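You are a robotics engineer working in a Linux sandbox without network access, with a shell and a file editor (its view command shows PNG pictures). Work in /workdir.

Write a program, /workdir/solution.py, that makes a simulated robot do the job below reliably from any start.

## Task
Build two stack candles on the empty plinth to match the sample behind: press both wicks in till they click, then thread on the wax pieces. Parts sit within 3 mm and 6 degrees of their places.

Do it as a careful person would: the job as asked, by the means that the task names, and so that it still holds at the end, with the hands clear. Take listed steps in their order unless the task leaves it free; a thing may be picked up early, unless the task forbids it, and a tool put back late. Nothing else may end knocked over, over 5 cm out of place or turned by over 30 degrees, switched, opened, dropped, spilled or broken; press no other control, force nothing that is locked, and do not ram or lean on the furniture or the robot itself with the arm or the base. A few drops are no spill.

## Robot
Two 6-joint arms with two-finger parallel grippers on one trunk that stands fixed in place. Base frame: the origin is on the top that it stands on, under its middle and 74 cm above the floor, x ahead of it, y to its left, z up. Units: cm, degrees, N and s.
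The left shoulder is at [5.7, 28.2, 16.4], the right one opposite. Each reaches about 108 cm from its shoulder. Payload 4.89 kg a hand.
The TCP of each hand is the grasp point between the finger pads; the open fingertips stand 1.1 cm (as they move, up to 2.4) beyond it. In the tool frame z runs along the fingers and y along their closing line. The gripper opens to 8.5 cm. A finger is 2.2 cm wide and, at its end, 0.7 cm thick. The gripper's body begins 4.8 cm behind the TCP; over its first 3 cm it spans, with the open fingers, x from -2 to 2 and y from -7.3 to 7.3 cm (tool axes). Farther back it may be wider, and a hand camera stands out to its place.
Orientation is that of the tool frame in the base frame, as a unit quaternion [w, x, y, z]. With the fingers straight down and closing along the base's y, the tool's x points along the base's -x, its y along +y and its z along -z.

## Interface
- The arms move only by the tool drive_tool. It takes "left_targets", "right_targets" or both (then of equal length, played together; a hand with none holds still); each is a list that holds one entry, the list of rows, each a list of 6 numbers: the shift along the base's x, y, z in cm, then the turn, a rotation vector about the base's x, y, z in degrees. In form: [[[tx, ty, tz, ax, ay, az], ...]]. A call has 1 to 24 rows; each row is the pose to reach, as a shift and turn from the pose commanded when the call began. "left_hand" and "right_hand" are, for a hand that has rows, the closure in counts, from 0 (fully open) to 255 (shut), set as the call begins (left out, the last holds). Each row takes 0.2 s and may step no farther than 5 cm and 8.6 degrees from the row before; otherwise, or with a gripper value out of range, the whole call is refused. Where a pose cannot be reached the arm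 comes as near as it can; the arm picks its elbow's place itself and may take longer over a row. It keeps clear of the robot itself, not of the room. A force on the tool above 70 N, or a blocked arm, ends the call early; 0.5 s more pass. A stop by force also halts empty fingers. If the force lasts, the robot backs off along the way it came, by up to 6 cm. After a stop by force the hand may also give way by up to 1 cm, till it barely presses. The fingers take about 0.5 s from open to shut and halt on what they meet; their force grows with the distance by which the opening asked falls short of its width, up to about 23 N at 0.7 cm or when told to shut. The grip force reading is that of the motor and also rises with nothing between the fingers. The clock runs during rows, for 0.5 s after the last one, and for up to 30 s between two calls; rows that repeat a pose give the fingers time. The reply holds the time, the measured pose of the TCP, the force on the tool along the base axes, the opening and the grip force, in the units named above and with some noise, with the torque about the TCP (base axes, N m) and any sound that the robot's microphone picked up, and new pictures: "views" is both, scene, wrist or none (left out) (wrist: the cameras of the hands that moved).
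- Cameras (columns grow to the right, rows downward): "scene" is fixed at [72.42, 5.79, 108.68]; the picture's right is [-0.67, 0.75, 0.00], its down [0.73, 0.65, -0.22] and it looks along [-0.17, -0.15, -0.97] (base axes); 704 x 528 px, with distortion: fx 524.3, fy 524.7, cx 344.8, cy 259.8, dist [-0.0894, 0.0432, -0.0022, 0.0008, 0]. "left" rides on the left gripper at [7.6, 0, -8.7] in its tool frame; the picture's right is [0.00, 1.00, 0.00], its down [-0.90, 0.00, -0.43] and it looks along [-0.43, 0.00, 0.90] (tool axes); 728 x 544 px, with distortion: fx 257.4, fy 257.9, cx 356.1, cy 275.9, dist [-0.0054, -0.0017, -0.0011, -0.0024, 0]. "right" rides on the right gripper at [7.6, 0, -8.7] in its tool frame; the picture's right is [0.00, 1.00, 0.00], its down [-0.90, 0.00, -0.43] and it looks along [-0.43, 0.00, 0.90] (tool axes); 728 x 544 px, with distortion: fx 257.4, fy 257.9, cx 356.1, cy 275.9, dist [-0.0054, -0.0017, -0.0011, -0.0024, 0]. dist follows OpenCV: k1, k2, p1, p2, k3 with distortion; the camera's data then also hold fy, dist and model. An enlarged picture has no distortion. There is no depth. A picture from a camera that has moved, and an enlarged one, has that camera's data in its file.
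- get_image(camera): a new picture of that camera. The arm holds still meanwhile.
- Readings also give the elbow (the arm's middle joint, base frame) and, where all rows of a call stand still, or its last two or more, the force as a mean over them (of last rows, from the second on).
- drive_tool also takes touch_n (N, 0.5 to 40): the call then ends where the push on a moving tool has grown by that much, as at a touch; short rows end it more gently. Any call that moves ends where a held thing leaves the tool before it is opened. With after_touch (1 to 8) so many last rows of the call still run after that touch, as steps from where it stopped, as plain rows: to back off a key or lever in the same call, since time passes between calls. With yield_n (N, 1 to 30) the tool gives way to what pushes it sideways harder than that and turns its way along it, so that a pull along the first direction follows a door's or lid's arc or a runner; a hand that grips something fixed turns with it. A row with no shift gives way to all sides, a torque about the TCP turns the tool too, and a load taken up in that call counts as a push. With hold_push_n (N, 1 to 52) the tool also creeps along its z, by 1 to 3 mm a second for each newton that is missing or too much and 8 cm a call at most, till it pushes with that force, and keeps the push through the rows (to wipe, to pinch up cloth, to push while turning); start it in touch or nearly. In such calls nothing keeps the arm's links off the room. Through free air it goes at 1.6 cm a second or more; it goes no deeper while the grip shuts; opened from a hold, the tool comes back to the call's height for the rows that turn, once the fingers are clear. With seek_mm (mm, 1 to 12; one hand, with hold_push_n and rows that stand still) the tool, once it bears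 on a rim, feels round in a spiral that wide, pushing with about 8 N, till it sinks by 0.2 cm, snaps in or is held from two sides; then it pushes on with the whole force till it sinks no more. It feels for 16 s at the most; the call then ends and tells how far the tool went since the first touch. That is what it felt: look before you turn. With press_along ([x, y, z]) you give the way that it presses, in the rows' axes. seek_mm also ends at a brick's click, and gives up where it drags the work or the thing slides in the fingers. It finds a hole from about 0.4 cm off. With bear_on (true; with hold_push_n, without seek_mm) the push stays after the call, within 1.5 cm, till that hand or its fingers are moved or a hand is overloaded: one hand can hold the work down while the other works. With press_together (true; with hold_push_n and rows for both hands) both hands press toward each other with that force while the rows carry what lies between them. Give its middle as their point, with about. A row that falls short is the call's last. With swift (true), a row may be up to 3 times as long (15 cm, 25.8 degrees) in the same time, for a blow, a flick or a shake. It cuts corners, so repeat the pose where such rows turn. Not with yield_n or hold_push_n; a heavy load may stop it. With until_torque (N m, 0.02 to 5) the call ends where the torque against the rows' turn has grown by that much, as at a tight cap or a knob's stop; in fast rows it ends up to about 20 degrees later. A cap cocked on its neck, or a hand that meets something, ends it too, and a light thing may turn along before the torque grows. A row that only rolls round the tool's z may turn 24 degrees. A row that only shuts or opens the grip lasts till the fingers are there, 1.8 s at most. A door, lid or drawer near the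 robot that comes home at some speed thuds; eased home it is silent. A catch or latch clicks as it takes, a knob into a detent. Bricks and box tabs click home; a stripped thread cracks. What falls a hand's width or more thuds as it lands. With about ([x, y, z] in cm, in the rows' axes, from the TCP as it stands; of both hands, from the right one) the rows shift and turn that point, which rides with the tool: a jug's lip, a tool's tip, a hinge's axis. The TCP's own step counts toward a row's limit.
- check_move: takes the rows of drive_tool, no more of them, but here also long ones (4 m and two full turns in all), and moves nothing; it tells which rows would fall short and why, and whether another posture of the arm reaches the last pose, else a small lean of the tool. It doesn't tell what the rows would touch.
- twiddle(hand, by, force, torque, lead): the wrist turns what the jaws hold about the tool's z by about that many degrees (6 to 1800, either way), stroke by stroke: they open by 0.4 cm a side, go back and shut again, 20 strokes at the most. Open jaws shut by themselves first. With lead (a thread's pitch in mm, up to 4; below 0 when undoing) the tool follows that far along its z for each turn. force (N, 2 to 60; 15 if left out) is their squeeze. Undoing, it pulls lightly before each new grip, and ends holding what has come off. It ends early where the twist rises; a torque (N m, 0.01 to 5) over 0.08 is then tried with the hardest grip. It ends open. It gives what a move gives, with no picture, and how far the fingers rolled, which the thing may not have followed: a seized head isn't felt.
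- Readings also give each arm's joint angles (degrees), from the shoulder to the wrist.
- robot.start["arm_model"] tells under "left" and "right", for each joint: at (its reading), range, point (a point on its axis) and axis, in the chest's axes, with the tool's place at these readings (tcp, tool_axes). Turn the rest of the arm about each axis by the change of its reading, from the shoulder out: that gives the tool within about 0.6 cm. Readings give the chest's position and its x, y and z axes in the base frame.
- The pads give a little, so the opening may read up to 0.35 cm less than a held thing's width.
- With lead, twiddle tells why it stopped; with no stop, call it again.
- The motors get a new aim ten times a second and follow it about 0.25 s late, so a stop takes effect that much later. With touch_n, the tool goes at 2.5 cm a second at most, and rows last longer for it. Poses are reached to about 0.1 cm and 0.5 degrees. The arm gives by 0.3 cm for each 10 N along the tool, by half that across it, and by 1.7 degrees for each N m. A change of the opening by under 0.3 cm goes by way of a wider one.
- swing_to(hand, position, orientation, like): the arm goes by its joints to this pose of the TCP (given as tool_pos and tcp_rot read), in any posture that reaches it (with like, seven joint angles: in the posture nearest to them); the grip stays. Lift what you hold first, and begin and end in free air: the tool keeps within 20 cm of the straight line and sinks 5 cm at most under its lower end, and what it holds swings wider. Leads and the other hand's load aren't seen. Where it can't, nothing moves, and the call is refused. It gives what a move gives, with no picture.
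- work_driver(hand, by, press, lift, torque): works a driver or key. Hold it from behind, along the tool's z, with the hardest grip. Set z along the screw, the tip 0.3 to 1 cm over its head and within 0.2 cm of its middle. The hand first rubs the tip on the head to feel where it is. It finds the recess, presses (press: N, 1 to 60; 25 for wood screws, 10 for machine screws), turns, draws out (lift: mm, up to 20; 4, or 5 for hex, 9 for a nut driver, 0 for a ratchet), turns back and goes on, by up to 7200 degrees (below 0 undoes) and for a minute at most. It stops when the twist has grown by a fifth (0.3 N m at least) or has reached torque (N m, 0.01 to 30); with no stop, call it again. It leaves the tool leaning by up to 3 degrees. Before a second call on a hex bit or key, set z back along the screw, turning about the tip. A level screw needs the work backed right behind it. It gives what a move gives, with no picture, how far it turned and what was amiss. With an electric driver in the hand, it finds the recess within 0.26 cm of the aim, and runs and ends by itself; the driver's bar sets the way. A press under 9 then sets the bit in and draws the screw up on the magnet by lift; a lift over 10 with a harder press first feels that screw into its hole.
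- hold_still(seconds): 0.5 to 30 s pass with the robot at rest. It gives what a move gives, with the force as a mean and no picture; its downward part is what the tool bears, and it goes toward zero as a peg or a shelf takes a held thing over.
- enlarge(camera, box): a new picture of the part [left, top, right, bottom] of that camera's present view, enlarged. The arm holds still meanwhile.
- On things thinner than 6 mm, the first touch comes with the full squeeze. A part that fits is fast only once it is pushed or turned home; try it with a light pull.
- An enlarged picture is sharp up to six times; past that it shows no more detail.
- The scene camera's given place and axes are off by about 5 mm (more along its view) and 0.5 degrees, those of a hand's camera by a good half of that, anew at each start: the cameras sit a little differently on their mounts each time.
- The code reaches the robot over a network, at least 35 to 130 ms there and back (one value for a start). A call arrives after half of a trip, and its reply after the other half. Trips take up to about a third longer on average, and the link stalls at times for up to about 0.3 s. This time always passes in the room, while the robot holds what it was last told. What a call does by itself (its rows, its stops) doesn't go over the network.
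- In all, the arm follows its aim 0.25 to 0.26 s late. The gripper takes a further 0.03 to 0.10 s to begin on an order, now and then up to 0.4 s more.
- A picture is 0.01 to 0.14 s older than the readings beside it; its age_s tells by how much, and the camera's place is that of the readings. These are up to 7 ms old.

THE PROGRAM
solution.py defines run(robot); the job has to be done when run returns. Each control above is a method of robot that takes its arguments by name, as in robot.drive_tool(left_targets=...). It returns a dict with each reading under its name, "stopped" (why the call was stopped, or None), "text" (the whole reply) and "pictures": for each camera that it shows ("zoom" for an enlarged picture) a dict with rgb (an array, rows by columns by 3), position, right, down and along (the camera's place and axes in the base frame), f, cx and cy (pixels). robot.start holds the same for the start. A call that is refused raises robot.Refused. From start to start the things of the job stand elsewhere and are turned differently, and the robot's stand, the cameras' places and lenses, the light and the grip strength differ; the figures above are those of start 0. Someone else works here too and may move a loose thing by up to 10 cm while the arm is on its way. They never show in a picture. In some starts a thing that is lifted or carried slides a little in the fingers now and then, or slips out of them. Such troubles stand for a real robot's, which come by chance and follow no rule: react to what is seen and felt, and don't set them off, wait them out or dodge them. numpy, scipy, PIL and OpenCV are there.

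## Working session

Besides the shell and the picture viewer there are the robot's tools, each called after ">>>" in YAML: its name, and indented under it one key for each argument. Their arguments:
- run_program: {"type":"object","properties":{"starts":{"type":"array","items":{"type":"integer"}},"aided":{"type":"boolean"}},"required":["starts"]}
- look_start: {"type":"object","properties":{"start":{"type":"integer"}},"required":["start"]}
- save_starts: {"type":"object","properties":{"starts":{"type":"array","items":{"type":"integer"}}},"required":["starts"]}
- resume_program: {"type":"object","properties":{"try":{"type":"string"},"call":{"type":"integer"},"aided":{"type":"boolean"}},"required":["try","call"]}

Start 0 reads:
time: 0.0
left_tool_pos: [62.43, 27.35, 26.14]
left_tcp_rot: [0.0, 0.0, 1.0, 0.0]
left_ft_force: [-0.6, 0.5, -0.4]
left_ft_torque: [-0.02, -0.01, 0.0]
left_grip_width: 8.53
left_finger_force: 0.1
left_joint angles: [1.3, 11.3, 0.0, 90.1, 101.4, 90.0, 1.3]
left_elbow: [14.26, 41.1, 57.97]
right_tool_pos: [59.62, -26.55, 33.02]
right_tcp_rot: [0.0, 0.0, 1.0, 0.0]
right_ft_force: [0.4, -0.1, 0.0]
right_ft_torque: [-0.04, 0.03, -0.01]
right_grip_width: 8.5
right_finger_force: 0.1
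right_joint angles: [2.2, 6.8, 0.0, 85.3, 92.0, 90.0, 2.2]
right_elbow: [10.95, -41.33, 58.53]
chest position: [-0.01, -0.01, 16.41]
chest axes: [[1.0, 0.0, 0.0], [0.0, 1.0, 0.0], [0.0, 0.0, 1.0]]
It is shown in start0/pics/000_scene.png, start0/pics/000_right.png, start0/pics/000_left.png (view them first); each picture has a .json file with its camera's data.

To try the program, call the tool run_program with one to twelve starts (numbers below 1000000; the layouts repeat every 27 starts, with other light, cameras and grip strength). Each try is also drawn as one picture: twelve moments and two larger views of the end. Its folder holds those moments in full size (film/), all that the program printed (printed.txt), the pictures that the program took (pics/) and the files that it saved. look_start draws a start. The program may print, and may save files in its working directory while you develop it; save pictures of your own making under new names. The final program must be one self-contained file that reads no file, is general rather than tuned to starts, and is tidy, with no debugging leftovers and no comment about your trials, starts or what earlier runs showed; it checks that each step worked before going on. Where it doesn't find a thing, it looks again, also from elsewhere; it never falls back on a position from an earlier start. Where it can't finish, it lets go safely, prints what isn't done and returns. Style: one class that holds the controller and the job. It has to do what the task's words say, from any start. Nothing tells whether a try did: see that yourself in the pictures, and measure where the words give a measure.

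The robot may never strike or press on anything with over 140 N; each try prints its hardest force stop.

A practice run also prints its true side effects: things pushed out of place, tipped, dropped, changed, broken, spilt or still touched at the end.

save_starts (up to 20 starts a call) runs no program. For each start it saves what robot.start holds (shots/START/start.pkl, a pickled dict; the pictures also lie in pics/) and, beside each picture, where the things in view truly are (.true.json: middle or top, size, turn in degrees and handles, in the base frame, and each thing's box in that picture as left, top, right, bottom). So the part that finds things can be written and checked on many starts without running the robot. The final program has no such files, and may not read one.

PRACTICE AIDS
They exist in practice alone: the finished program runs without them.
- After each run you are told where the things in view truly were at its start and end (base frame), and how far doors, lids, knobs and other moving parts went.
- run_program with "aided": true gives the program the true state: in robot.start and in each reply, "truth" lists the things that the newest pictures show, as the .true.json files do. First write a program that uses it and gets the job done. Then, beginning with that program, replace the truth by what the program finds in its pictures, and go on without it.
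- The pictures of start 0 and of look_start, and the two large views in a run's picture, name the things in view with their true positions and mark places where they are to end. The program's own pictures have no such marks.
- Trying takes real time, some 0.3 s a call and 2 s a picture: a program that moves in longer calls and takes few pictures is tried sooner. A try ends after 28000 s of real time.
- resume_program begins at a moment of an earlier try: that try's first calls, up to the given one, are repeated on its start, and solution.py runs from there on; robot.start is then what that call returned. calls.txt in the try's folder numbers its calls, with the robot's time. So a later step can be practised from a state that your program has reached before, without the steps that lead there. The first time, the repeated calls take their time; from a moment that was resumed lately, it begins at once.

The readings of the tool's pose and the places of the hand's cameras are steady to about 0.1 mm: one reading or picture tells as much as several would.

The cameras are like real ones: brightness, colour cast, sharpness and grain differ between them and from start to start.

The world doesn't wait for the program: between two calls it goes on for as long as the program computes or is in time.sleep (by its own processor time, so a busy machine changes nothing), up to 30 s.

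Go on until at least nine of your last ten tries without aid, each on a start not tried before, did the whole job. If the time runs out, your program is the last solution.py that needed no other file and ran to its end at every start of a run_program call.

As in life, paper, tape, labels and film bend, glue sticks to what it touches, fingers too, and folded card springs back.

```bash
cd /workdir; ls -laR . | head -50; cat start0/pics/*.json; nproc; free -g
```

```text
.:
total 16
drwxr-xr-x  4 agent agent 4096 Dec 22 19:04 .
drwxr-xr-x 22 root  root  4096 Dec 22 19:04 ..
drwxr-xr-x  2 agent agent 4096 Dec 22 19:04 pics
drwxr-xr-x  3 agent agent 4096 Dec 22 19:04 start0

./pics:
total 8
drwxr-xr-x 2 agent agent 4096 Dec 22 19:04 .
drwxr-xr-x 4 agent agent 4096 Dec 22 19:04 ..

./start0:
total 12
drwxr-xr-x 3 agent agent 4096 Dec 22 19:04 .
drwxr-xr-x 4 agent agent 4096 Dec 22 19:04 ..
drwxr-xr-x 2 agent agent 4096 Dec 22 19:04 pics

./start0/pics:
total 1284
drwxr-xr-x 2 agent agent   4096 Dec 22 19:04 .
drwxr-xr-x 3 agent agent   4096 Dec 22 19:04 ..
-rw-r--r-- 1 agent agent    273 Jan  1  1970 000_left.json
-rw-r--r-- 1 agent agent 418446 Jan  1  1970 000_left.png
-rw-r--r-- 1 agent agent    269 Jan  1  1970 000_right.json
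-rw-r--r-- 1 agent agent 426341 Jan  1  1970 000_right.png
-rw-r--r-- 1 agent agent    274 Jan  1  1970 000_scene.json
-rw-r--r-- 1 agent agent 441802 Jan  1  1970 000_scene.png
{"position": [54.75, 27.24, 34.84], "right": [-0.0007, 1.0, 0.0005], "down": [0.9026, 0.0004, 0.4304], "along": [0.4304, 0.0008, -0.9026], "f": 257.4, "cx": 356.1, "cy": 275.9, "fy": 257.9, "dist": [-0.0054, -0.0017, -0.0011, -0.0024, 0], "model": "radial", "age_s": 0.093}{"position": [51.94, -26.56, 41.7], "right": [-0.0005, 1.0, 0.001], "down": [0.9026, 0.0, 0.4305], "along": [0.4305, 0.0011, -0.9026], "f": 257.4, "cx": 356.1, "cy": 275.9, "fy": 257.9, "dist": [-0.0054, -0.0017, -0.0011, -0.0024, 0], "model": "radial", "age_s": 0.096}{"position": [72.42, 5.79, 108.68], "right": [-0.6667, 0.7453, 0.0], "down": [0.7265, 0.6499, -0.2231], "along": [-0.1663, -0.1488, -0.9748], "f": 524.3, "cx": 344.8, "cy": 259.8, "fy": 524.7, "dist": [-0.0894, 0.0432, -0.0022, 0.0008, 0], "model": "radial", "age_s": 0.088}2
               total        used        free      shared  buff/cache   available
Mem:               3           0           3           0           0           3
Swap:              0           0           0
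```

View /workdir/start0/pics/000_scene.png

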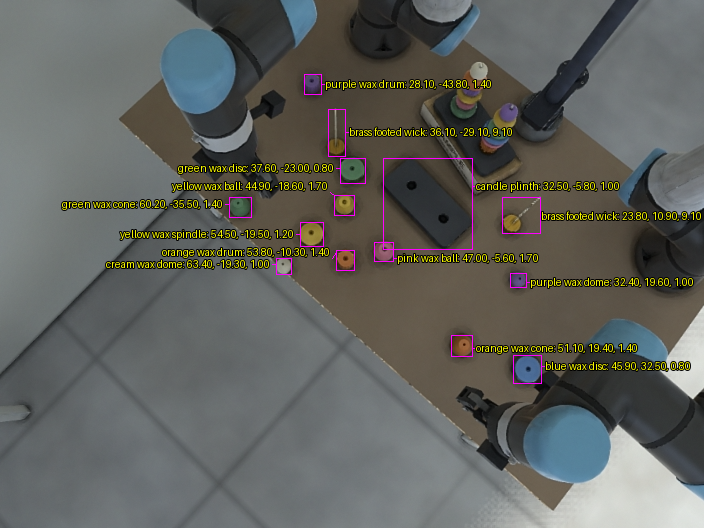

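View /workdir/start0/pics/000_right.png

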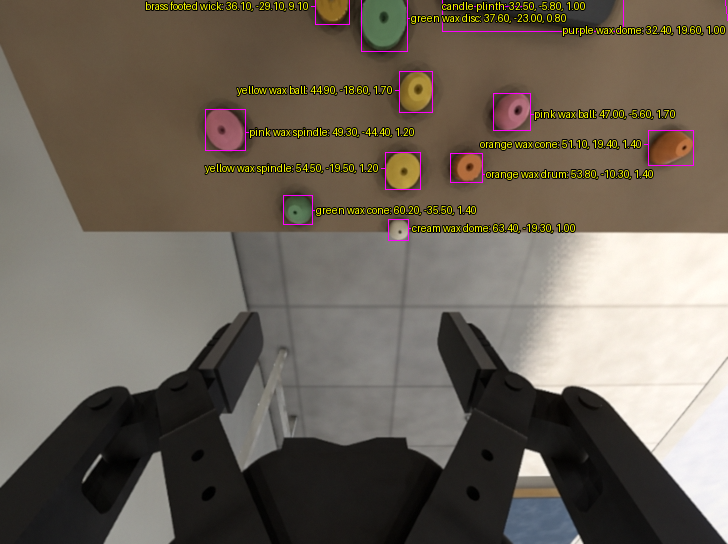

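View /workdir/start0/pics/000_left.png

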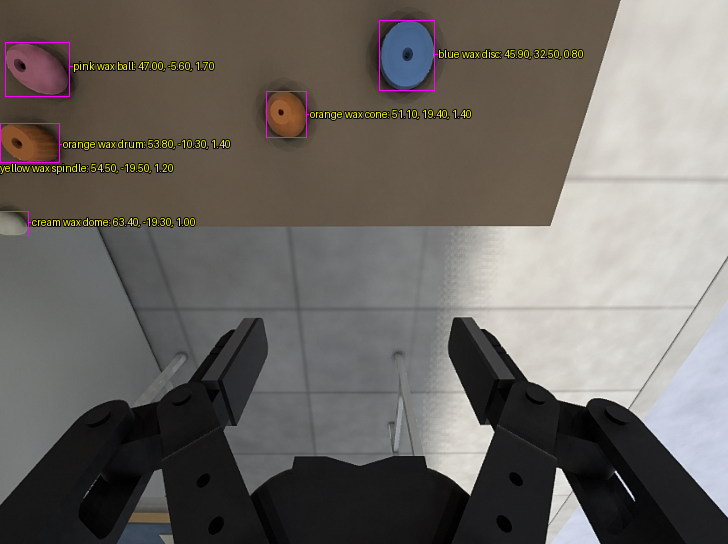

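>>> save_starts:
  starts: [0,1,2,3,4,5,6,7,8,9,10,11,12,13,14,15,16,17,18,19]

```text
shots/0: start.pkl, pics/000_scene.true.json, pics/000_right.true.json, pics/000_left.true.json
shots/1: start.pkl, pics/000_scene.true.json, pics/000_right.true.json, pics/000_left.true.json
shots/2: start.pkl, pics/000_scene.true.json, pics/000_right.true.json, pics/000_left.true.json
shots/3: start.pkl, pics/000_scene.true.json, pics/000_right.true.json, pics/000_left.true.json
shots/4: start.pkl, pics/000_scene.true.json, pics/000_right.true.json, pics/000_left.true.json
shots/5: start.pkl, pics/000_scene.true.json, pics/000_right.true.json, pics/000_left.true.json
shots/6: start.pkl, pics/000_scene.true.json, pics/000_right.true.json, pics/000_left.true.json
shots/7: start.pkl, pics/000_scene.true.json, pics/000_right.true.json, pics/000_left.true.json
shots/8: start.pkl, pics/000_scene.true.json, pics/000_right.true.json, pics/000_left.true.json
shots/9: start.pkl, pics/000_scene.true.json, pics/000_right.true.json, pics/000_left.true.json
shots/10: start.pkl, pics/000_scene.true.json, pics/000_right.true.json, pics/000_left.true.json
shots/11: start.pkl, pics/000_scene.true.json, pics/000_right.true.json, pics/000_left.true.json
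shots/12: start.pkl, pics/000_scene.true.json, pics/000_right.true.json, pics/000_left.true.json
shots/13: start.pkl, pics/000_scene.true.json, pics/000_right.true.json, pics/000_left.true.json
shots/14: start.pkl, pics/000_scene.true.json, pics/000_right.true.json, pics/000_left.true.json
shots/15: start.pkl, pics/000_scene.true.json, pics/000_right.true.json, pics/000_left.true.json
shots/16: start.pkl, pics/000_scene.true.json, pics/000_right.true.json, pics/000_left.true.json
shots/17: start.pkl, pics/000_scene.true.json, pics/000_right.true.json, pics/000_left.true.json
shots/18: start.pkl, pics/000_scene.true.json, pics/000_right.true.json, pics/000_left.true.json
shots/19: start.pkl, pics/000_scene.true.json, pics/000_right.true.json, pics/000_left.true.json
```

>>> look_start:
  start: 1

```text
time: 0.0
left_tool_pos: [52.97, 31.73, 27.66]
left_tcp_rot: [0.0, 0.0, 1.0, 0.0]
left_ft_force: [0.0, 0.4, 0.1]
left_ft_torque: [-0.04, 0.01, 0.03]
left_grip_width: 8.52
left_finger_force: 0.0
left_joint angles: [-3.9, -3.2, 0.0, 103.5, 100.2, 90.0, -3.9]
left_elbow: [3.81, 41.11, 58.59]
right_tool_pos: [54.33, -13.94, 32.1]
right_tcp_rot: [0.0, 0.0, 1.0, 0.0]
right_ft_force: [-0.3, 0.6, 0.4]
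right_ft_torque: [0.0, -0.02, 0.02]
right_grip_width: 8.52
right_finger_force: 0.0
right_joint angles: [16.3, 6.9, 0.0, 86.4, 93.3, 90.0, 16.3]
right_elbow: [10.76, -39.73, 58.57]
chest position: [-0.01, 0.01, 16.38]
chest axes: [[1.0, 0.0, 0.0], [0.0, 1.0, 0.0], [0.0, 0.0, 1.0]]
pictures: runs/002_start1/pics/000_scene.png, runs/002_start1/pics/000_right.png, runs/002_start1/pics/000_left.png
```

```bash
cd /workdir; ls shots/0 shots/0/pics; cat shots/0/pics/000_scene.true.json; echo; python3 -c "
import pickle
d=pickle.load(open('shots/0/start.pkl','rb'))
for k,v in d.items():
    if k=='pictures':
        for kk,vv in v.items(): print(kk,{a:(b if a!='rgb' else b.shape) for a,b in vv.items()})
    else: print(k,repr(v))
"; python3 -c "import cv2,scipy,numpy,sys; print(cv2.__version__,scipy.__version__,numpy.__version__,sys.version)"; pip list 2>/dev/null
```

```text
shots/0:
pics
start.pkl

shots/0/pics:
000_left.json
000_left.png
000_left.true.json
000_right.json
000_right.png
000_right.true.json
000_scene.json
000_scene.png
000_scene.true.json
{"time_s": 0.0, "things": [{"name": "candle plinth", "centre": [32.5, -5.8, 1.0], "size": [20.0, 9.0, 2.0], "yaw": 83.0, "tilt": 0, "foot_top_z": [0.0, 2.0], "box": [383, 158, 472, 249]}, {"name": "green wax disc", "centre": [37.6, -23.0, 0.8], "size": [5.5, 5.2, 1.6], "yaw": -1.0, "tilt": 0, "foot_top_z": [0.0, 1.6], "box": [340, 158, 365, 183]}, {"name": "pink wax ball", "centre": [47.0, -5.6, 1.7], "size": [4.2, 4.0, 3.4], "yaw": -9.0, "tilt": 0, "foot_top_z": [0.0, 3.4], "box": [374, 242, 393, 261]}, {"name": "yellow wax spindle", "centre": [54.5, -19.5, 1.2], "size": [5.0, 4.8, 2.4], "yaw": 60.0, "tilt": 0, "foot_top_z": [0.0, 2.4], "box": [300, 222, 323, 246]}, {"name": "purple wax drum", "centre": [28.1, -43.8, 1.4], "size":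 [3.8, 3.6, 2.8], "yaw": -6.0, "tilt": 0, "foot_top_z": [0.0, 2.8], "box": [304, 74, 321, 94]}, {"name": "orange wax cone", "centre": [51.1, 19.4, 1.4], "size": [4.4, 4.2, 2.8], "yaw": 15.0, "tilt": 0, "foot_top_z": [0.0, 2.8], "box": [451, 335, 472, 356]}, {"name": "cream wax dome", "centre": [63.4, -19.3, 1.0], "size": [3.2, 3.0, 2.0], "yaw": 113.0, "tilt": 0, "foot_top_z": [0.0, 2.0], "box": [276, 258, 291, 274]}, {"name": "orange wax drum", "centre": [53.8, -10.3, 1.4], "size": [3.8, 3.6, 2.8], "yaw": -155.0, "tilt": 0, "foot_top_z": [0.0, 2.8], "box": [336, 250, 354, 270]}, {"name": "pink wax spindle", "centre": [49.3, -44.4, 1.2], "size": [5.0, 4.8, 2.4], "yaw": -61.0, "tilt": 0, "foot_top_z": [0.0, 2.4]}, {"name": "blue wax disc", "centre": [45.9, 32.5, 0.8], "size": [5.5, 5.2, 1.6], "yaw": -121.0, "tilt": 0, "foot_top_z": [0.0, 1.6], "box": [513, 355, 541, 383]}, {"name": "green wax cone", "centre": [60.2, -35.5, 1.4], "size": [4.4, 4.2, 2.8], "yaw": -108.0, "tilt": 0, "foot_top_z": [0.0, 2.8], "box": [229, 197, 251, 217]}, {"name": "yellow wax ball", "centre": [44.9, -18.6, 1.7], "size": [4.2, 4.0, 3.4], "yaw": -138.0, "tilt": 0, "foot_top_z": [0.0, 3.4], "box": [334, 195, 354, 215]}, {"name": "purple wax dome", "centre": [32.4, 19.6, 1.0], "size": [3.2, 3.0, 2.0], "yaw": 118.0, "tilt": 0, "foot_top_z": [0.0, 2.0], "box": [510, 273, 526, 287]}, {"name": "brass footed wick", "centre": [36.1, -29.1, 9.1], "size": [3.8, 3.8, 18.1], "yaw": 89.0, "tilt": 0, "foot_top_z": [0.0, 18.1], "box": [328, 109, 345, 156]}, {"name": "brass footed wick", "centre": [23.8, 10.9, 9.1], "size": [3.8, 3.8, 18.1], "yaw": 50.0, "tilt": 0, "foot_top_z": [0.0, 18.1], "box": [502, 197, 540, 233]}]}
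stopped None
text 'time: 0.0\nleft_tool_pos: [62.43, 27.35, 26.14]\nleft_tcp_rot: [0.0, 0.0, 1.0, 0.0]\nleft_ft_force: [-0.6, 0.5, -0.4]\nleft_ft_torque: [-0.02, -0.01, 0.0]\nleft_grip_width: 8.53\nleft_finger_force: 0.1\nleft_joint angles: [1.3, 11.3, 0.0, 90.1, 101.4, 90.0, 1.3]\nleft_elbow: [14.26, 41.1, 57.97]\nright_tool_pos: [59.62, -26.55, 33.02]\nright_tcp_rot: [0.0, 0.0, 1.0, 0.0]\nright_ft_force: [0.4, -0.1, 0.0]\nright_ft_torque: [-0.04, 0.03, -0.01]\nright_grip_width: 8.5\nright_finger_force: 0.1\nright_joint angles: [2.2, 6.8, 0.0, 85.3, 92.0, 90.0, 2.2]\nright_elbow: [10.95, -41.33, 58.53]\nchest position: [-0.01, -0.01, 16.41]\nchest axes: [[1.0, 0.0, 0.0], [0.0, 1.0, 0.0], [0.0, 0.0, 1.0]]'
time 0.0
left_tool_pos [62.43, 27.35, 26.14]
left_tcp_rot [0.0, 0.0, 1.0, 0.0]
left_ft_force [-0.6, 0.5, -0.4]
left_ft_torque [-0.02, -0.01, 0.0]
left_grip_width 8.53
left_finger_force 0.1
left_joint angles [1.3, 11.3, 0.0, 90.1, 101.4, 90.0, 1.3]
left_elbow [14.26, 41.1, 57.97]
right_tool_pos [59.62, -26.55, 33.02]
right_tcp_rot [0.0, 0.0, 1.0, 0.0]
right_ft_force [0.4, -0.1, 0.0]
right_ft_torque [-0.04, 0.03, -0.01]
right_grip_width 8.5
right_finger_force 0.1
right_joint angles [2.2, 6.8, 0.0, 85.3, 92.0, 90.0, 2.2]
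right_elbow [10.95, -41.33, 58.53]
chest position [-0.01, -0.01, 16.41]
chest axes [[1.0, 0.0, 0.0], [0.0, 1.0, 0.0], [0.0, 0.0, 1.0]]
scene {'position': array([ 72.42,   5.79, 108.68]), 'right': array([-0.6667,  0.7453,  0.    ]), 'down': array([ 0.7265,  0.6499, -0.2231]), 'along': array([-0.1663, -0.1488, -0.9748]), 'f': 524.3, 'cx': 344.8, 'cy': 259.8, 'fy': 524.7, 'dist': array([-0.0894,  0.0432, -0.0022,  0.0008,  0.    ]), 'model': 'radial', 'age_s': 0.088, 'rgb': (528, 704, 3)}
right {'position': array([ 51.94, -26.56,  41.7 ]), 'right': array([-5.e-04,  1.e+00,  1.e-03]), 'down': array([0.9026, 0.    , 0.4305]), 'along': array([ 0.4305,  0.0011, -0.9026]), 'f': 257.4, 'cx': 356.1, 'cy': 275.9, 'fy': 257.9, 'dist': array([-0.0054, -0.0017, -0.0011, -0.0024,  0.    ]), 'model': 'radial', 'age_s': 0.096, 'rgb': (544, 728, 3)}
left {'position': array([54.75, 27.24, 34.84]), 'right': array([-7.e-04,  1.e+00,  5.e-04]), 'down': array([9.026e-01, 4.000e-04, 4.304e-01]), 'along': array([ 4.304e-01,  8.000e-04, -9.026e-01]), 'f': 257.4, 'cx': 356.1, 'cy': 275.9, 'fy': 257.9, 'dist': array([-0.0054, -0.0017, -0.0011, -0.0024,  0.    ]), 'model': 'radial', 'age_s': 0.093, 'rgb': (544, 728, 3)}
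arm_model {'left': {'at': [1.26, 11.28, 0.0, 90.09, 101.38, 89.98, 1.27], 'range': [[-170.0, 170.0], [-95.0, 112.0], [0.0, 0.0], [2.0, 164.0], [-66.0, 273.0], [-170.0, 170.0], [-175.0, 175.0]], 'point': [[6.0, 42.0, 0.0], [5.7, 28.2, 0.0], [5.7, 28.2, 0.0], [14.3, 41.12, 41.68], [52.72, 40.28, 33.95], [52.44, 27.58, 33.95], [62.44, 27.36, 23.95]], 'axis': [[0.0, 0.0, -1.0], [0.0219, 0.9998, 0.0], [0.0, 0.0, 0.0], [0.0219, 0.9998, 0.0], [-0.0219, -0.9998, 0.0], [0.9998, -0.0219, 0.0001], [-0.0001, 0.0003, 1.0]], 'slides': [False, False, False, False, False, False, False], 'tcp': [62.44, 27.35, 9.75], 'tool_axes': [[-1.0, -0.0002, -0.0001], [-0.0002, 1.0, -0.0003], [0.0001, -0.0003, -1.0]]}, 'right': {'at': [2.17, 6.76, 0.0, 85.26, 92.02, 90.0, 2.17], 'range': [[-170.0, 170.0], [-95.0, 112.0], [0.0, 0.0], [2.0, 164.0], [-66.0, 273.0], [-170.0, 170.0], [-175.0, 175.0]], 'point': [[6.0, -42.0, 0.0], [5.48, -28.21, 0.0], [5.48, -28.21, 0.0], [10.97, -41.11, 42.21], [50.12, -39.63, 40.83], [49.64, -26.94, 40.83], [59.63, -26.56, 30.83]], 'axis': [[0.0, 0.0, 1.0], [-0.0379, 0.9993, 0.0], [0.0, 0.0, 0.0], [-0.0379, 0.9993, 0.0], [0.0379, -0.9993, 0.0], [-0.9993, -0.0379, 0.0], [0.0, 0.0001, -1.0]], 'slides': [False, False, False, False, False, False, False], 'tcp': [59.63, -26.56, 16.62], 'tool_axes': [[-1.0, 0.0, 0.0], [0.0, 1.0, 0.0001], [0.0, 0.0001, -1.0]]}}
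4.12.0 1.16.1 2.3.5 3.13.15 (main, Aug  5 2026, 12:25:43) [GCC 15.3.0]
```

>>> save_starts:
  starts: [20,21,22,23,24,25,26]

```text
shots/20: start.pkl, pics/000_scene.true.json, pics/000_right.true.json, pics/000_left.true.json
shots/21: start.pkl, pics/000_scene.true.json, pics/000_right.true.json, pics/000_left.true.json
shots/22: start.pkl, pics/000_scene.true.json, pics/000_right.true.json, pics/000_left.true.json
shots/23: start.pkl, pics/000_scene.true.json, pics/000_right.true.json, pics/000_left.true.json
shots/24: start.pkl, pics/000_scene.true.json, pics/000_right.true.json, pics/000_left.true.json
shots/25: start.pkl, pics/000_scene.true.json, pics/000_right.true.json, pics/000_left.true.json
shots/26: start.pkl, pics/000_scene.true.json, pics/000_right.true.json, pics/000_left.true.json
```

View /workdir/runs/002_start1/pics/000_scene.png

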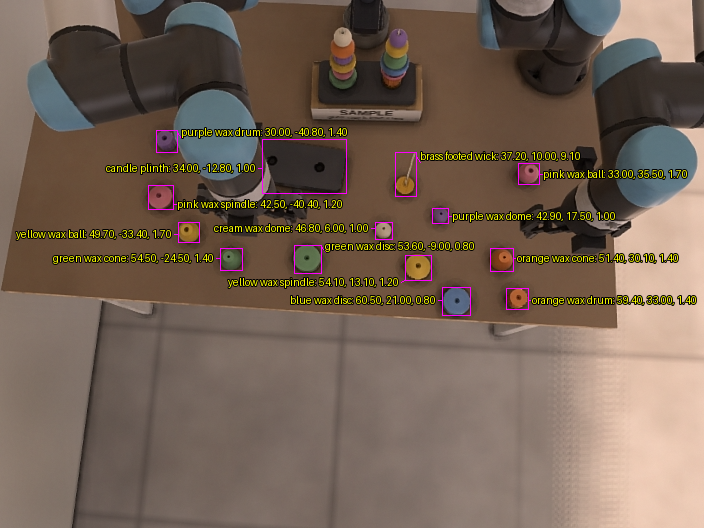

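```bash
cd /workdir; cat > survey.py <<'E'
import json,pickle,cv2,numpy as np
ims=[]
for s in range(27):
    d=pickle.load(open(f'shots/{s}/start.pkl','rb'))
    t=json.load(open(f'shots/{s}/pics/000_scene.true.json'))
    p=d['pictures']['scene']
    print(s,'cam',p['position'],p['along'],p['f'],p['rgb'].shape,'L',d['left_tool_pos'],'R',d['right_tool_pos'], d['pictures']['left']['f'],d['pictures']['left']['rgb'].shape)
    print('   ',[(x['name'].replace(' wax','').replace('brass footed ','').replace('candle ',''),x['centre'][:2],x['yaw']) if 'plinth' in x['name'] or 'wick' in x['name'] else (x['name'].replace(' wax',''),x['centre'][:2]) for x in t['things']])
    ims.append(cv2.resize(p['rgb'][...,::-1],(704,528)))
for k in range(0,27,9):
    cv2.imwrite(f'pics/m{k}.png',np.vstack([np.hstack(ims[k+i*3:k+i*3+3]) for i in range(3)]))
E
python3 survey.py
```

```text
0 cam [ 72.42   5.79 108.68] [-0.1663 -0.1488 -0.9748] 524.3 (528, 704, 3) L [62.43, 27.35, 26.14] R [59.62, -26.55, 33.02] 257.4 (544, 728, 3)
    [('plinth', [32.5, -5.8], 83.0), ('green disc', [37.6, -23.0]), ('pink ball', [47.0, -5.6]), ('yellow spindle', [54.5, -19.5]), ('purple drum', [28.1, -43.8]), ('orange cone', [51.1, 19.4]), ('cream dome', [63.4, -19.3]), ('orange drum', [53.8, -10.3]), ('pink spindle', [49.3, -44.4]), ('blue disc', [45.9, 32.5]), ('green cone', [60.2, -35.5]), ('yellow ball', [44.9, -18.6]), ('purple dome', [32.4, 19.6]), ('wick', [36.1, -29.1], 89.0), ('wick', [23.8, 10.9], 50.0)]
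1 cam [ 76.68  -0.49 109.42] [-0.2066 -0.0105 -0.9784] 552.8 (528, 704, 3) L [52.97, 31.73, 27.66] R [54.33, -13.94, 32.1] 257.4 (544, 728, 3)
    [('plinth', [34.0, -12.8], 85.0), ('green disc', [53.6, -9.0]), ('pink ball', [33.0, 35.5]), ('yellow spindle', [54.1, 13.1]), ('purple drum', [30.0, -40.8]), ('orange cone', [51.4, 30.1]), ('cream dome', [46.8, 6.0]), ('orange drum', [59.4, 33.0]), ('pink spindle', [42.5, -40.4]), ('blue disc', [60.5, 21.0]), ('green cone', [54.5, -24.5]), ('yellow ball', [49.7, -33.4]), ('purple dome', [42.9, 17.5]), ('wick', [46.5, -24.5], 85.0), ('wick', [37.2, 10.0], -140.0)]
2 cam [106.71 121.7  103.42] [-0.3608 -0.7456 -0.5603] 656.0 (528, 704, 3) L [53.73, 29.4, 32.1] R [58.37, -26.87, 28.9] 257.4 (544, 728, 3)
    [('plinth', [30.0, -13.1], 90.0), ('green disc', [52.2, -32.8]), ('pink ball', [31.5, 27.5]), ('yellow spindle', [54.6, -1.4]), ('purple drum', [43.2, -37.9]), ('orange cone', [45.3, 21.5]), ('cream dome', [54.9, 6.7]), ('orange drum', [41.8, -10.0]), ('pink spindle', [51.0, -19.5]), ('blue disc', [44.7, 7.8]), ('green cone', [43.2, -21.0]), ('yellow ball', [51.3, -10.7]), ('purple dome', [54.7, 21.1]), ('wick', [36.2, -28.8], 67.0), ('wick', [35.4, 6.5], -73.0)]
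3 cam [ 32.29  49.91 103.21] [ 0.189  -0.4962 -0.8474] 634.4 (528, 704, 3) L [59.7, 21.05, 25.38] R [56.46, -19.98, 35.04] 257.4 (544, 728, 3)
    [('plinth', [31.6, -14.1], 108.0), ('green disc', [44.3, -65.5]), ('pink ball', [28.2, 5.2]), ('yellow spindle', [41.8, 4.8]), ('purple drum', [46.6, -22.9]), ('orange cone', [46.9, -16.7]), ('cream dome', [52.7, -13.5]), ('orange drum', [39.3, -14.8]), ('pink spindle', [40.5, -42.9]), ('blue disc', [52.4, 21.7]), ('green cone', [18.3, -7.1]), ('yellow ball', [40.5, -22.9]), ('purple dome', [46.4, 14.0]), ('wick', [22.0, -34.0], 70.0), ('wick', [43.3, -4.6], 67.0)]
4 cam [ 81.09  22.38 144.07] [-0.2283 -0.1544 -0.9613] 656.0 (528, 704, 3) L [47.64, 40.18, 24.09] R [55.62, -7.23, 25.07] 257.4 (544, 728, 3)
    [('plinth', [30.7, -1.9], 79.0), ('green disc', [35.0, -18.8]), ('pink ball', [46.3, 23.0]), ('yellow spindle', [27.2, 34.3]), ('purple drum', [57.1, -34.8]), ('orange cone', [51.2, 5.5]), ('cream dome', [58.3, -26.0]), ('orange drum', [56.3, -1.8]), ('pink spindle', [44.3, -7.6]), ('blue disc', [56.1, 15.0]), ('green cone', [52.2, -44.5]), ('yellow ball', [42.6, -29.8]), ('purple dome', [34.2, 29.2]), ('wick', [22.3, -21.4], 126.0), ('wick', [26.7, 13.6], 84.0)]
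5 cam [ 15.85   1.54 150.35] [ 0.0161 -0.0869 -0.9961] 640.8 (528, 704, 3) L [52.94, 18.55, 31.77] R [52.13, -20.74, 34.68] 257.4 (544, 728, 3)
    [('plinth', [21.3, -13.2], -6.0), ('green disc', [49.4, -20.7]), ('pink ball', [41.7, 10.1]), ('yellow spindle', [50.9, 9.1]), ('purple drum', [46.4, -36.1]), ('orange cone', [23.4, 25.6]), ('cream dome', [39.2, -40.9]), ('orange drum', [14.7, 3.4]), ('pink spindle', [50.1, -43.6]), ('blue disc', [51.7, 25.2]), ('green cone', [51.7, -6.0]), ('yellow ball', [35.7, -49.4]), ('purple dome', [38.9, 27.7]), ('wick', [42.1, -21.7], 103.0), ('wick', [41.2, -6.0], 36.0)]
6 cam [ 87.98   2.39 101.79] [-0.3881 -0.0508 -0.9202] 600.5 (528, 704, 3) L [54.67, 24.45, 25.81] R [66.29, -31.6, 24.45] 257.4 (544, 728, 3)
    [('plinth', [31.1, 0.9], 88.0), ('green disc', [36.8, -27.0]), ('pink ball', [40.8, 23.0]), ('yellow spindle', [38.7, -16.3]), ('purple drum', [45.5, -32.4]), ('orange cone', [31.8, 23.6]), ('cream dome', [58.5, -17.9]), ('orange drum', [55.8, 37.7]), ('pink spindle', [50.1, -16.0]), ('blue disc', [48.3, 2.9]), ('green cone', [48.6, -7.8]), ('yellow ball', [45.4, -44.6]), ('purple dome', [53.4, 25.0]), ('wick', [28.7, -16.8], 173.0), ('wick', [36.7, 16.2], -97.0)]
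7 cam [ 96.17 -28.34  97.14] [-0.4102  0.3781 -0.8299] 592.5 (528, 704, 3) L [57.76, 52.05, 24.57] R [38.82, 1.08, 34.95] 257.4 (544, 728, 3)
    [('plinth', [38.7, 12.2], 9.0), ('green disc', [37.1, -22.4]), ('pink ball', [39.2, 24.8]), ('yellow spindle', [49.2, 44.3]), ('purple drum', [51.8, -30.0]), ('orange cone', [55.3, 22.6]), ('cream dome', [40.7, -13.1]), ('orange drum', [25.7, 49.5]), ('pink spindle', [55.7, -17.6]), ('blue disc', [56.3, 32.7]), ('green cone', [38.2, -2.0]), ('yellow ball', [52.8, 6.2]), ('purple dome', [45.0, 4.6]), ('wick', [28.3, -18.1], -28.0), ('wick', [29.5, 31.3], -17.0), ('finished sample', [24.9, 3.1])]
8 cam [ 83.72  15.12 109.17] [-0.2446 -0.21   -0.9466] 473.5 (528, 704, 3) L [50.94, 23.52, 30.5] R [59.29, -17.6, 32.12] 257.4 (544, 728, 3)
    [('plinth', [32.0, 1.0], 90.0), ('green disc', [35.8, -31.3]), ('pink ball', [53.5, 40.6]), ('yellow spindle', [23.9, 22.7]), ('purple drum', [50.2, -6.9]), ('orange cone', [48.8, 22.1]), ('cream dome', [55.1, -40.8]), ('orange drum', [23.8, 4.0]), ('pink spindle', [50.7, -23.9]), ('blue disc', [54.5, 30.3]), ('green cone', [50.8, 1.1]), ('yellow ball', [43.5, -14.0]), ('purple dome', [43.4, -6.5]), ('wick', [35.2, -17.4], 126.0), ('wick', [47.5, 8.2], -171.0)]
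9 cam [ 57.87 -15.01 104.29] [-0.1529  0.0407 -0.9874] 631.0 (528, 704, 3) L [55.51, 8.07, 33.42] R [54.6, -37.36, 29.83] 257.4 (544, 728, 3)
    [('plinth', [30.2, -11.5], 78.0), ('green disc', [30.4, -40.8]), ('pink ball', [49.8, 5.5]), ('yellow spindle', [43.3, -6.6]), ('purple drum', [57.5, -16.0]), ('orange cone', [38.9, 25.8]), ('cream dome', [41.4, -21.1]), ('orange drum', [55.0, -6.0]), ('pink spindle', [38.8, -46.3]), ('blue disc', [28.0, 3.8]), ('green cone', [46.8, -44.4]), ('yellow ball', [52.0, -26.8]), ('purple dome', [38.6, 7.9]), ('wick', [29.7, -31.6], 93.0), ('wick', [33.2, 16.1], 71.0)]
10 cam [ 71.18  11.85 108.49] [-0.2968 -0.0801 -0.9516] 565.2 (528, 704, 3) L [51.97, 21.12, 30.72] R [53.19, -17.84, 28.25] 257.4 (544, 728, 3)
    [('plinth', [26.7, -10.6], 94.0), ('green disc', [51.4, -41.6]), ('pink ball', [18.1, 17.0]), ('yellow spindle', [43.3, 6.0]), ('purple drum', [32.1, -29.7]), ('orange cone', [40.3, -14.5]), ('cream dome', [51.1, -7.1]), ('orange drum', [40.4, -27.3]), ('pink spindle', [32.3, -37.3]), ('blue disc', [41.3, 33.5]), ('green cone', [52.4, 1.0]), ('yellow ball', [34.5, -6.4]), ('purple dome', [45.0, 15.1]), ('wick', [21.6, -36.0], 113.0), ('wick', [31.6, 6.5], 92.0)]
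11 cam [125.4   40.84 101.05] [-0.6197 -0.3801 -0.6867] 656.0 (528, 704, 3) L [60.09, 31.35, 30.78] R [54.76, -12.27, 27.29] 257.4 (544, 728, 3)
    [('plinth', [44.4, -8.9], 64.0), ('green disc', [47.1, -21.4]), ('pink ball', [52.5, 25.4]), ('yellow spindle', [61.2, 6.4]), ('purple drum', [34.6, -32.3]), ('orange cone', [54.6, 10.0]), ('cream dome', [55.3, -0.2]), ('orange drum', [54.4, -9.6]), ('pink spindle', [56.2, -48.1]), ('blue disc', [19.9, 15.4]), ('green cone', [30.9, -46.1]), ('yellow ball', [56.1, -22.0]), ('purple dome', [37.0, 28.9]), ('wick', [46.7, -28.2], 86.0), ('wick', [29.0, 6.7], 153.0), ('finished sample', [33.2, -9.0])]
12 cam [ 85.33  29.92 105.29] [-0.2324 -0.2007 -0.9517] 408.9 (528, 704, 3) L [56.24, 48.02, 28.56] R [54.78, -12.15, 31.03] 257.4 (544, 728, 3)
    [('plinth', [30.6, 10.8], 92.0), ('green disc', [39.2, -8.3]), ('pink ball', [51.1, 4.3]), ('yellow spindle', [54.0, 47.5]), ('purple drum', [53.9, -15.8]), ('orange cone', [44.2, 4.2]), ('cream dome', [61.0, -28.5]), ('orange drum', [42.5, 19.5]), ('pink spindle', [44.9, -18.6]), ('blue disc', [36.6, 37.5]), ('green cone', [49.6, 24.4]), ('yellow ball', [33.9, -21.6]), ('purple dome', [50.7, -7.5]), ('wick', [29.3, -7.2], 90.0), ('wick', [42.7, 26.2], -149.0)]
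13 cam [ 75.71  -2.63 106.62] [-0.2698  0.0194 -0.9627] 548.2 (528, 704, 3) L [51.22, 22.89, 33.34] R [54.19, -14.56, 32.74] 257.4 (544, 728, 3)
    [('plinth', [31.0, 5.5], 81.0), ('green disc', [34.9, -28.9]), ('pink ball', [58.2, 39.3]), ('yellow spindle', [51.9, 20.9]), ('purple drum', [44.1, -14.1]), ('orange cone', [56.0, -1.1]), ('cream dome', [53.8, -32.4]), ('orange drum', [41.5, 35.0]), ('pink spindle', [45.3, -28.5]), ('blue disc', [24.9, 31.1]), ('green cone', [53.8, -19.4]), ('yellow ball', [46.9, 13.1]), ('purple dome', [45.5, -3.4]), ('wick', [37.4, -16.2], 91.0), ('wick', [23.6, 22.0], 69.0)]
14 cam [ 93.15  18.36 135.25] [-0.3419 -0.0189 -0.9396] 656.0 (528, 704, 3) L [39.74, 51.23, 30.85] R [65.33, -28.17, 27.2] 257.4 (544, 728, 3)
    [('plinth', [43.3, 8.1], 101.0), ('green disc', [58.5, -1.3]), ('pink ball', [57.5, 41.8]), ('yellow spindle', [53.8, 27.1]), ('purple drum', [48.5, -25.5]), ('orange cone', [16.5, 38.3]), ('cream dome', [51.5, 18.1]), ('orange drum', [54.9, 35.3]), ('pink spindle', [55.3, 12.5]), ('blue disc', [31.8, 32.2]), ('green cone', [43.6, -5.7]), ('yellow ball', [51.5, 3.3]), ('purple dome', [57.2, 19.4]), ('wick', [36.3, -11.1], 99.0), ('wick', [38.6, 32.1], -84.0), ('finished sample', [31.7, 15.4])]
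15 cam [ 83.5  -51.41 130.09] [-0.25    0.2826 -0.9261] 656.0 (528, 704, 3) L [54.56, 13.13, 29.82] R [59.85, -40.09, 28.32] 257.4 (544, 728, 3)
    [('plinth', [26.7, -17.9], 74.0), ('green disc', [45.6, -42.0]), ('pink ball', [26.8, 0.6]), ('yellow spindle', [50.5, 0.7]), ('purple drum', [55.4, -53.7]), ('orange cone', [38.4, -7.9]), ('cream dome', [44.8, -23.5]), ('orange drum', [36.0, -24.3]), ('pink spindle', [45.4, -32.7]), ('blue disc', [43.1, 16.8]), ('green cone', [48.0, -11.2]), ('yellow ball', [40.8, -53.5]), ('purple dome', [35.8, 15.5]), ('wick', [20.8, -33.9], 108.0), ('wick', [36.9, 5.6], 78.0), ('finished sample', [19.2, 3.4])]
16 cam [ 42.81  28.86 105.68] [-0.1442 -0.2578 -0.9554] 484.0 (528, 704, 3) L [53.02, 46.46, 28.19] R [47.47, 0.91, 29.34] 257.4 (544, 728, 3)
    [('plinth', [11.3, -1.5], 89.0), ('green disc', [38.4, -2.2]), ('pink ball', [36.1, 40.9]), ('yellow spindle', [40.1, 14.4]), ('purple drum', [30.1, -3.3]), ('orange cone', [34.9, 7.0]), ('cream dome', [19.2, -26.9]), ('orange drum', [24.9, 9.4]), ('pink spindle', [22.1, -18.1]), ('blue disc', [16.5, 34.0]), ('green cone', [32.6, -22.0]), ('yellow ball', [5.8, -28.6]), ('purple dome', [24.2, 29.4]), ('wick', [9.2, -18.4], 62.0), ('wick', [12.7, 18.2], 129.0)]
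17 cam [ 97.69  12.12 136.09] [-0.3534 -0.1186 -0.9279] 656.0 (528, 704, 3) L [58.16, 35.85, 26.77] R [59.53, -27.67, 27.19] 257.4 (544, 728, 3)
    [('plinth', [30.6, -4.5], 97.0), ('green disc', [55.6, -21.3]), ('pink ball', [45.8, 23.1]), ('yellow spindle', [53.9, 14.6]), ('purple drum', [42.5, -13.5]), ('orange cone', [42.9, -5.2]), ('cream dome', [31.4, -40.5]), ('orange drum', [51.1, -8.3]), ('pink spindle', [55.2, -35.0]), ('blue disc', [43.6, 37.2]), ('green cone', [46.2, 3.1]), ('yellow ball', [30.9, -32.4]), ('purple dome', [37.8, 11.0]), ('wick', [23.7, -20.7], 98.0), ('wick', [27.1, 15.2], 59.0)]
18 cam [ 74.15  20.23 105.75] [-0.2642 -0.1381 -0.9545] 591.7 (528, 704, 3) L [65.74, 46.53, 30.23] R [54.1, -14.92, 32.75] 257.4 (544, 728, 3)
    [('plinth', [35.3, -2.0], 97.0), ('green disc', [57.6, -26.9]), ('pink ball', [55.6, 35.3]), ('yellow spindle', [48.5, 22.8]), ('purple drum', [50.4, -3.6]), ('orange cone', [33.7, 40.5]), ('cream dome', [50.9, -11.3]), ('orange drum', [53.7, 45.6]), ('pink spindle', [48.2, -38.2]), ('blue disc', [38.0, 22.6]), ('green cone', [39.5, -30.1]), ('yellow ball', [46.7, 3.6]), ('purple dome', [45.5, 11.3]), ('wick', [29.8, -16.7], 62.0), ('wick', [27.8, 23.6], 86.0)]
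19 cam [66.31 98.64 52.41] [-0.1979 -0.8793 -0.4331] 639.0 (528, 704, 3) L [66.35, 38.17, 30.02] R [60.08, -13.82, 31.22] 257.4 (544, 728, 3)
    [('plinth', [37.4, 4.4], 99.0), ('green disc', [52.3, 15.1]), ('pink ball', [29.5, 48.5]), ('yellow spindle', [58.1, 1.1]), ('purple drum', [51.2, -9.2]), ('orange cone', [54.4, 31.2]), ('cream dome', [41.0, -30.8]), ('orange drum', [37.9, 21.5]), ('pink spindle', [34.0, -19.2]), ('blue disc', [40.1, 33.0]), ('green cone', [43.9, 5.8]), ('yellow ball', [51.9, -29.0]), ('purple dome', [25.5, 26.1]), ('wick', [46.4, -5.2], 93.0), ('wick', [31.7, 28.4], 75.0), ('finished sample', [27.4, 2.4])]
20 cam [ 90.22 -28.05 133.52] [-0.3089  0.189  -0.9321] 656.0 (528, 704, 3) L [52.3, 20.3, 26.21] R [53.56, -16.66, 34.58] 257.4 (544, 728, 3)
    [('plinth', [36.5, -1.2], 78.0), ('green disc', [26.8, -34.6]), ('pink ball', [34.0, 30.6]), ('yellow spindle', [43.1, 32.5]), ('purple drum', [58.0, -34.3]), ('orange cone', [59.0, 14.2]), ('cream dome', [42.9, -31.1]), ('orange drum', [34.5, 20.1]), ('pink spindle', [55.5, -4.0]), ('blue disc', [56.4, 4.3]), ('green cone', [48.3, -19.6]), ('yellow ball', [55.6, -20.9]), ('purple dome', [50.9, 11.7]), ('wick', [24.3, -21.4], 84.0), ('wick', [42.3, 19.4], 121.0), ('finished sample', [16.5, 7.6])]
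21 cam [ 71.14 -13.23 105.91] [-0.2294  0.0483 -0.9721] 540.4 (528, 704, 3) L [58.01, 15.46, 25.94] R [66.65, -40.73, 25.0] 257.4 (544, 728, 3)
    [('plinth', [39.4, 0.7], 169.0), ('green disc', [39.7, -18.0]), ('pink ball', [34.3, 22.8]), ('yellow spindle', [54.3, 14.3]), ('purple drum', [57.9, -37.2]), ('orange cone', [57.1, -5.8]), ('cream dome', [40.6, -27.8]), ('orange drum', [22.9, 16.3]), ('pink spindle', [49.2, -20.7]), ('blue disc', [58.0, 4.9]), ('green cone', [32.7, -13.0]), ('yellow ball', [57.2, -44.5]), ('purple dome', [46.7, -27.2]), ('wick', [26.5, -20.7], -54.0), ('wick', [34.2, 11.4], 84.0)]
22 cam [  79.21 -102.96   65.32] [-0.2579  0.8427 -0.4725] 656.0 (528, 704, 3) L [49.79, 51.54, 33.17] R [47.43, 1.58, 29.84] 257.4 (544, 728, 3)
    [('plinth', [15.4, 11.6], 44.0), ('green disc', [36.2, -3.3]), ('pink ball', [41.5, 9.6]), ('yellow spindle', [63.0, 18.2]), ('purple drum', [15.0, -8.5]), ('orange cone', [56.0, 31.9]), ('cream dome', [30.8, 1.9]), ('orange drum', [28.1, 19.2]), ('pink spindle', [23.2, -12.9]), ('blue disc', [48.6, 25.5]), ('green cone', [25.4, 6.6]), ('yellow ball', [18.1, -28.7]), ('purple dome', [35.5, 15.5]), ('wick', [19.6, -1.7], 41.0), ('wick', [38.1, 23.9], 47.0)]
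23 cam [ 35.99  32.09 110.27] [-0.1117 -0.1777 -0.9777] 472.3 (528, 704, 3) L [52.88, 18.8, 34.47] R [64.87, -28.03, 27.22] 257.4 (544, 728, 3)
    [('plinth', [21.3, -14.7], 134.0), ('green disc', [27.6, -2.3]), ('pink ball', [10.4, 5.6]), ('yellow spindle', [40.7, 0.4]), ('purple drum', [57.0, -22.0]), ('orange cone', [31.6, 5.9]), ('cream dome', [51.6, -9.8]), ('orange drum', [1.6, 20.5]), ('pink spindle', [49.9, -36.0]), ('blue disc', [13.7, 24.6]), ('green cone', [68.0, -25.9]), ('yellow ball', [43.8, -24.2]), ('purple dome', [20.9, 2.9]), ('wick', [33.6, -11.0], 100.0), ('wick', [14.0, -1.2], -167.0)]
24 cam [ 90.67 -71.19  85.84] [-0.4069  0.5888 -0.6984] 532.4 (528, 704, 3) L [55.41, 8.65, 34.89] R [49.19, -26.98, 34.45] 257.4 (544, 728, 3)
    [('plinth', [30.3, -7.9], 96.0), ('green disc', [53.0, 2.1]), ('pink ball', [40.2, 23.8]), ('yellow spindle', [55.0, 15.8]), ('purple drum', [51.8, -7.7]), ('orange cone', [43.4, 14.3]), ('cream dome', [42.5, -52.0]), ('orange drum', [33.1, 20.2]), ('pink spindle', [56.1, -38.8]), ('blue disc', [30.1, 33.9]), ('green cone', [31.1, -24.6]), ('yellow ball', [52.4, -24.5]), ('purple dome', [41.8, -26.6]), ('wick', [29.9, -33.0], 68.0), ('wick', [44.6, 5.5], 100.0)]
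25 cam [ 60.4   -2.28 108.95] [-0.1824  0.1088 -0.9772] 536.1 (528, 704, 3) L [28.14, 26.79, 27.67] R [65.35, -28.2, 27.21] 257.4 (544, 728, 3)
    [('plinth', [30.6, 13.3], 82.0), ('green disc', [57.3, -8.3]), ('pink ball', [35.2, 51.5]), ('yellow spindle', [28.5, 41.1]), ('purple drum', [46.6, -29.0]), ('orange cone', [46.0, 13.9]), ('cream dome', [24.8, -9.5]), ('orange drum', [58.6, 29.2]), ('pink spindle', [61.2, -21.2]), ('blue disc', [51.3, 22.6]), ('green cone', [53.8, -29.5]), ('yellow ball', [42.8, -12.7]), ('purple dome', [54.9, 14.2]), ('wick', [44.4, -5.0], 59.0), ('wick', [34.8, 32.1], -118.0), ('finished sample', [15.7, 20.5])]
26 cam [191.25  15.75  51.77] [-0.9438 -0.1551 -0.2918] 656.0 (528, 704, 3) L [55.55, 24.09, 32.6] R [52.39, -30.69, 26.26] 257.4 (544, 728, 3)
    [('plinth', [27.7, -14.3], 106.0), ('green disc', [39.1, -35.0]), ('pink ball', [40.6, -8.7]), ('yellow spindle', [46.9, 2.6]), ('purple drum', [29.7, -38.2]), ('orange cone', [44.1, 34.5]), ('cream dome', [47.1, -27.5]), ('orange drum', [31.2, 11.7]), ('pink spindle', [35.9, -55.1]), ('blue disc', [33.4, 24.3]), ('green cone', [37.8, 3.9]), ('yellow ball', [46.2, -19.7]), ('purple dome', [40.5, 12.2]), ('wick', [21.4, -36.5], 65.0), ('wick', [20.6, 4.0], -5.0)]
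```

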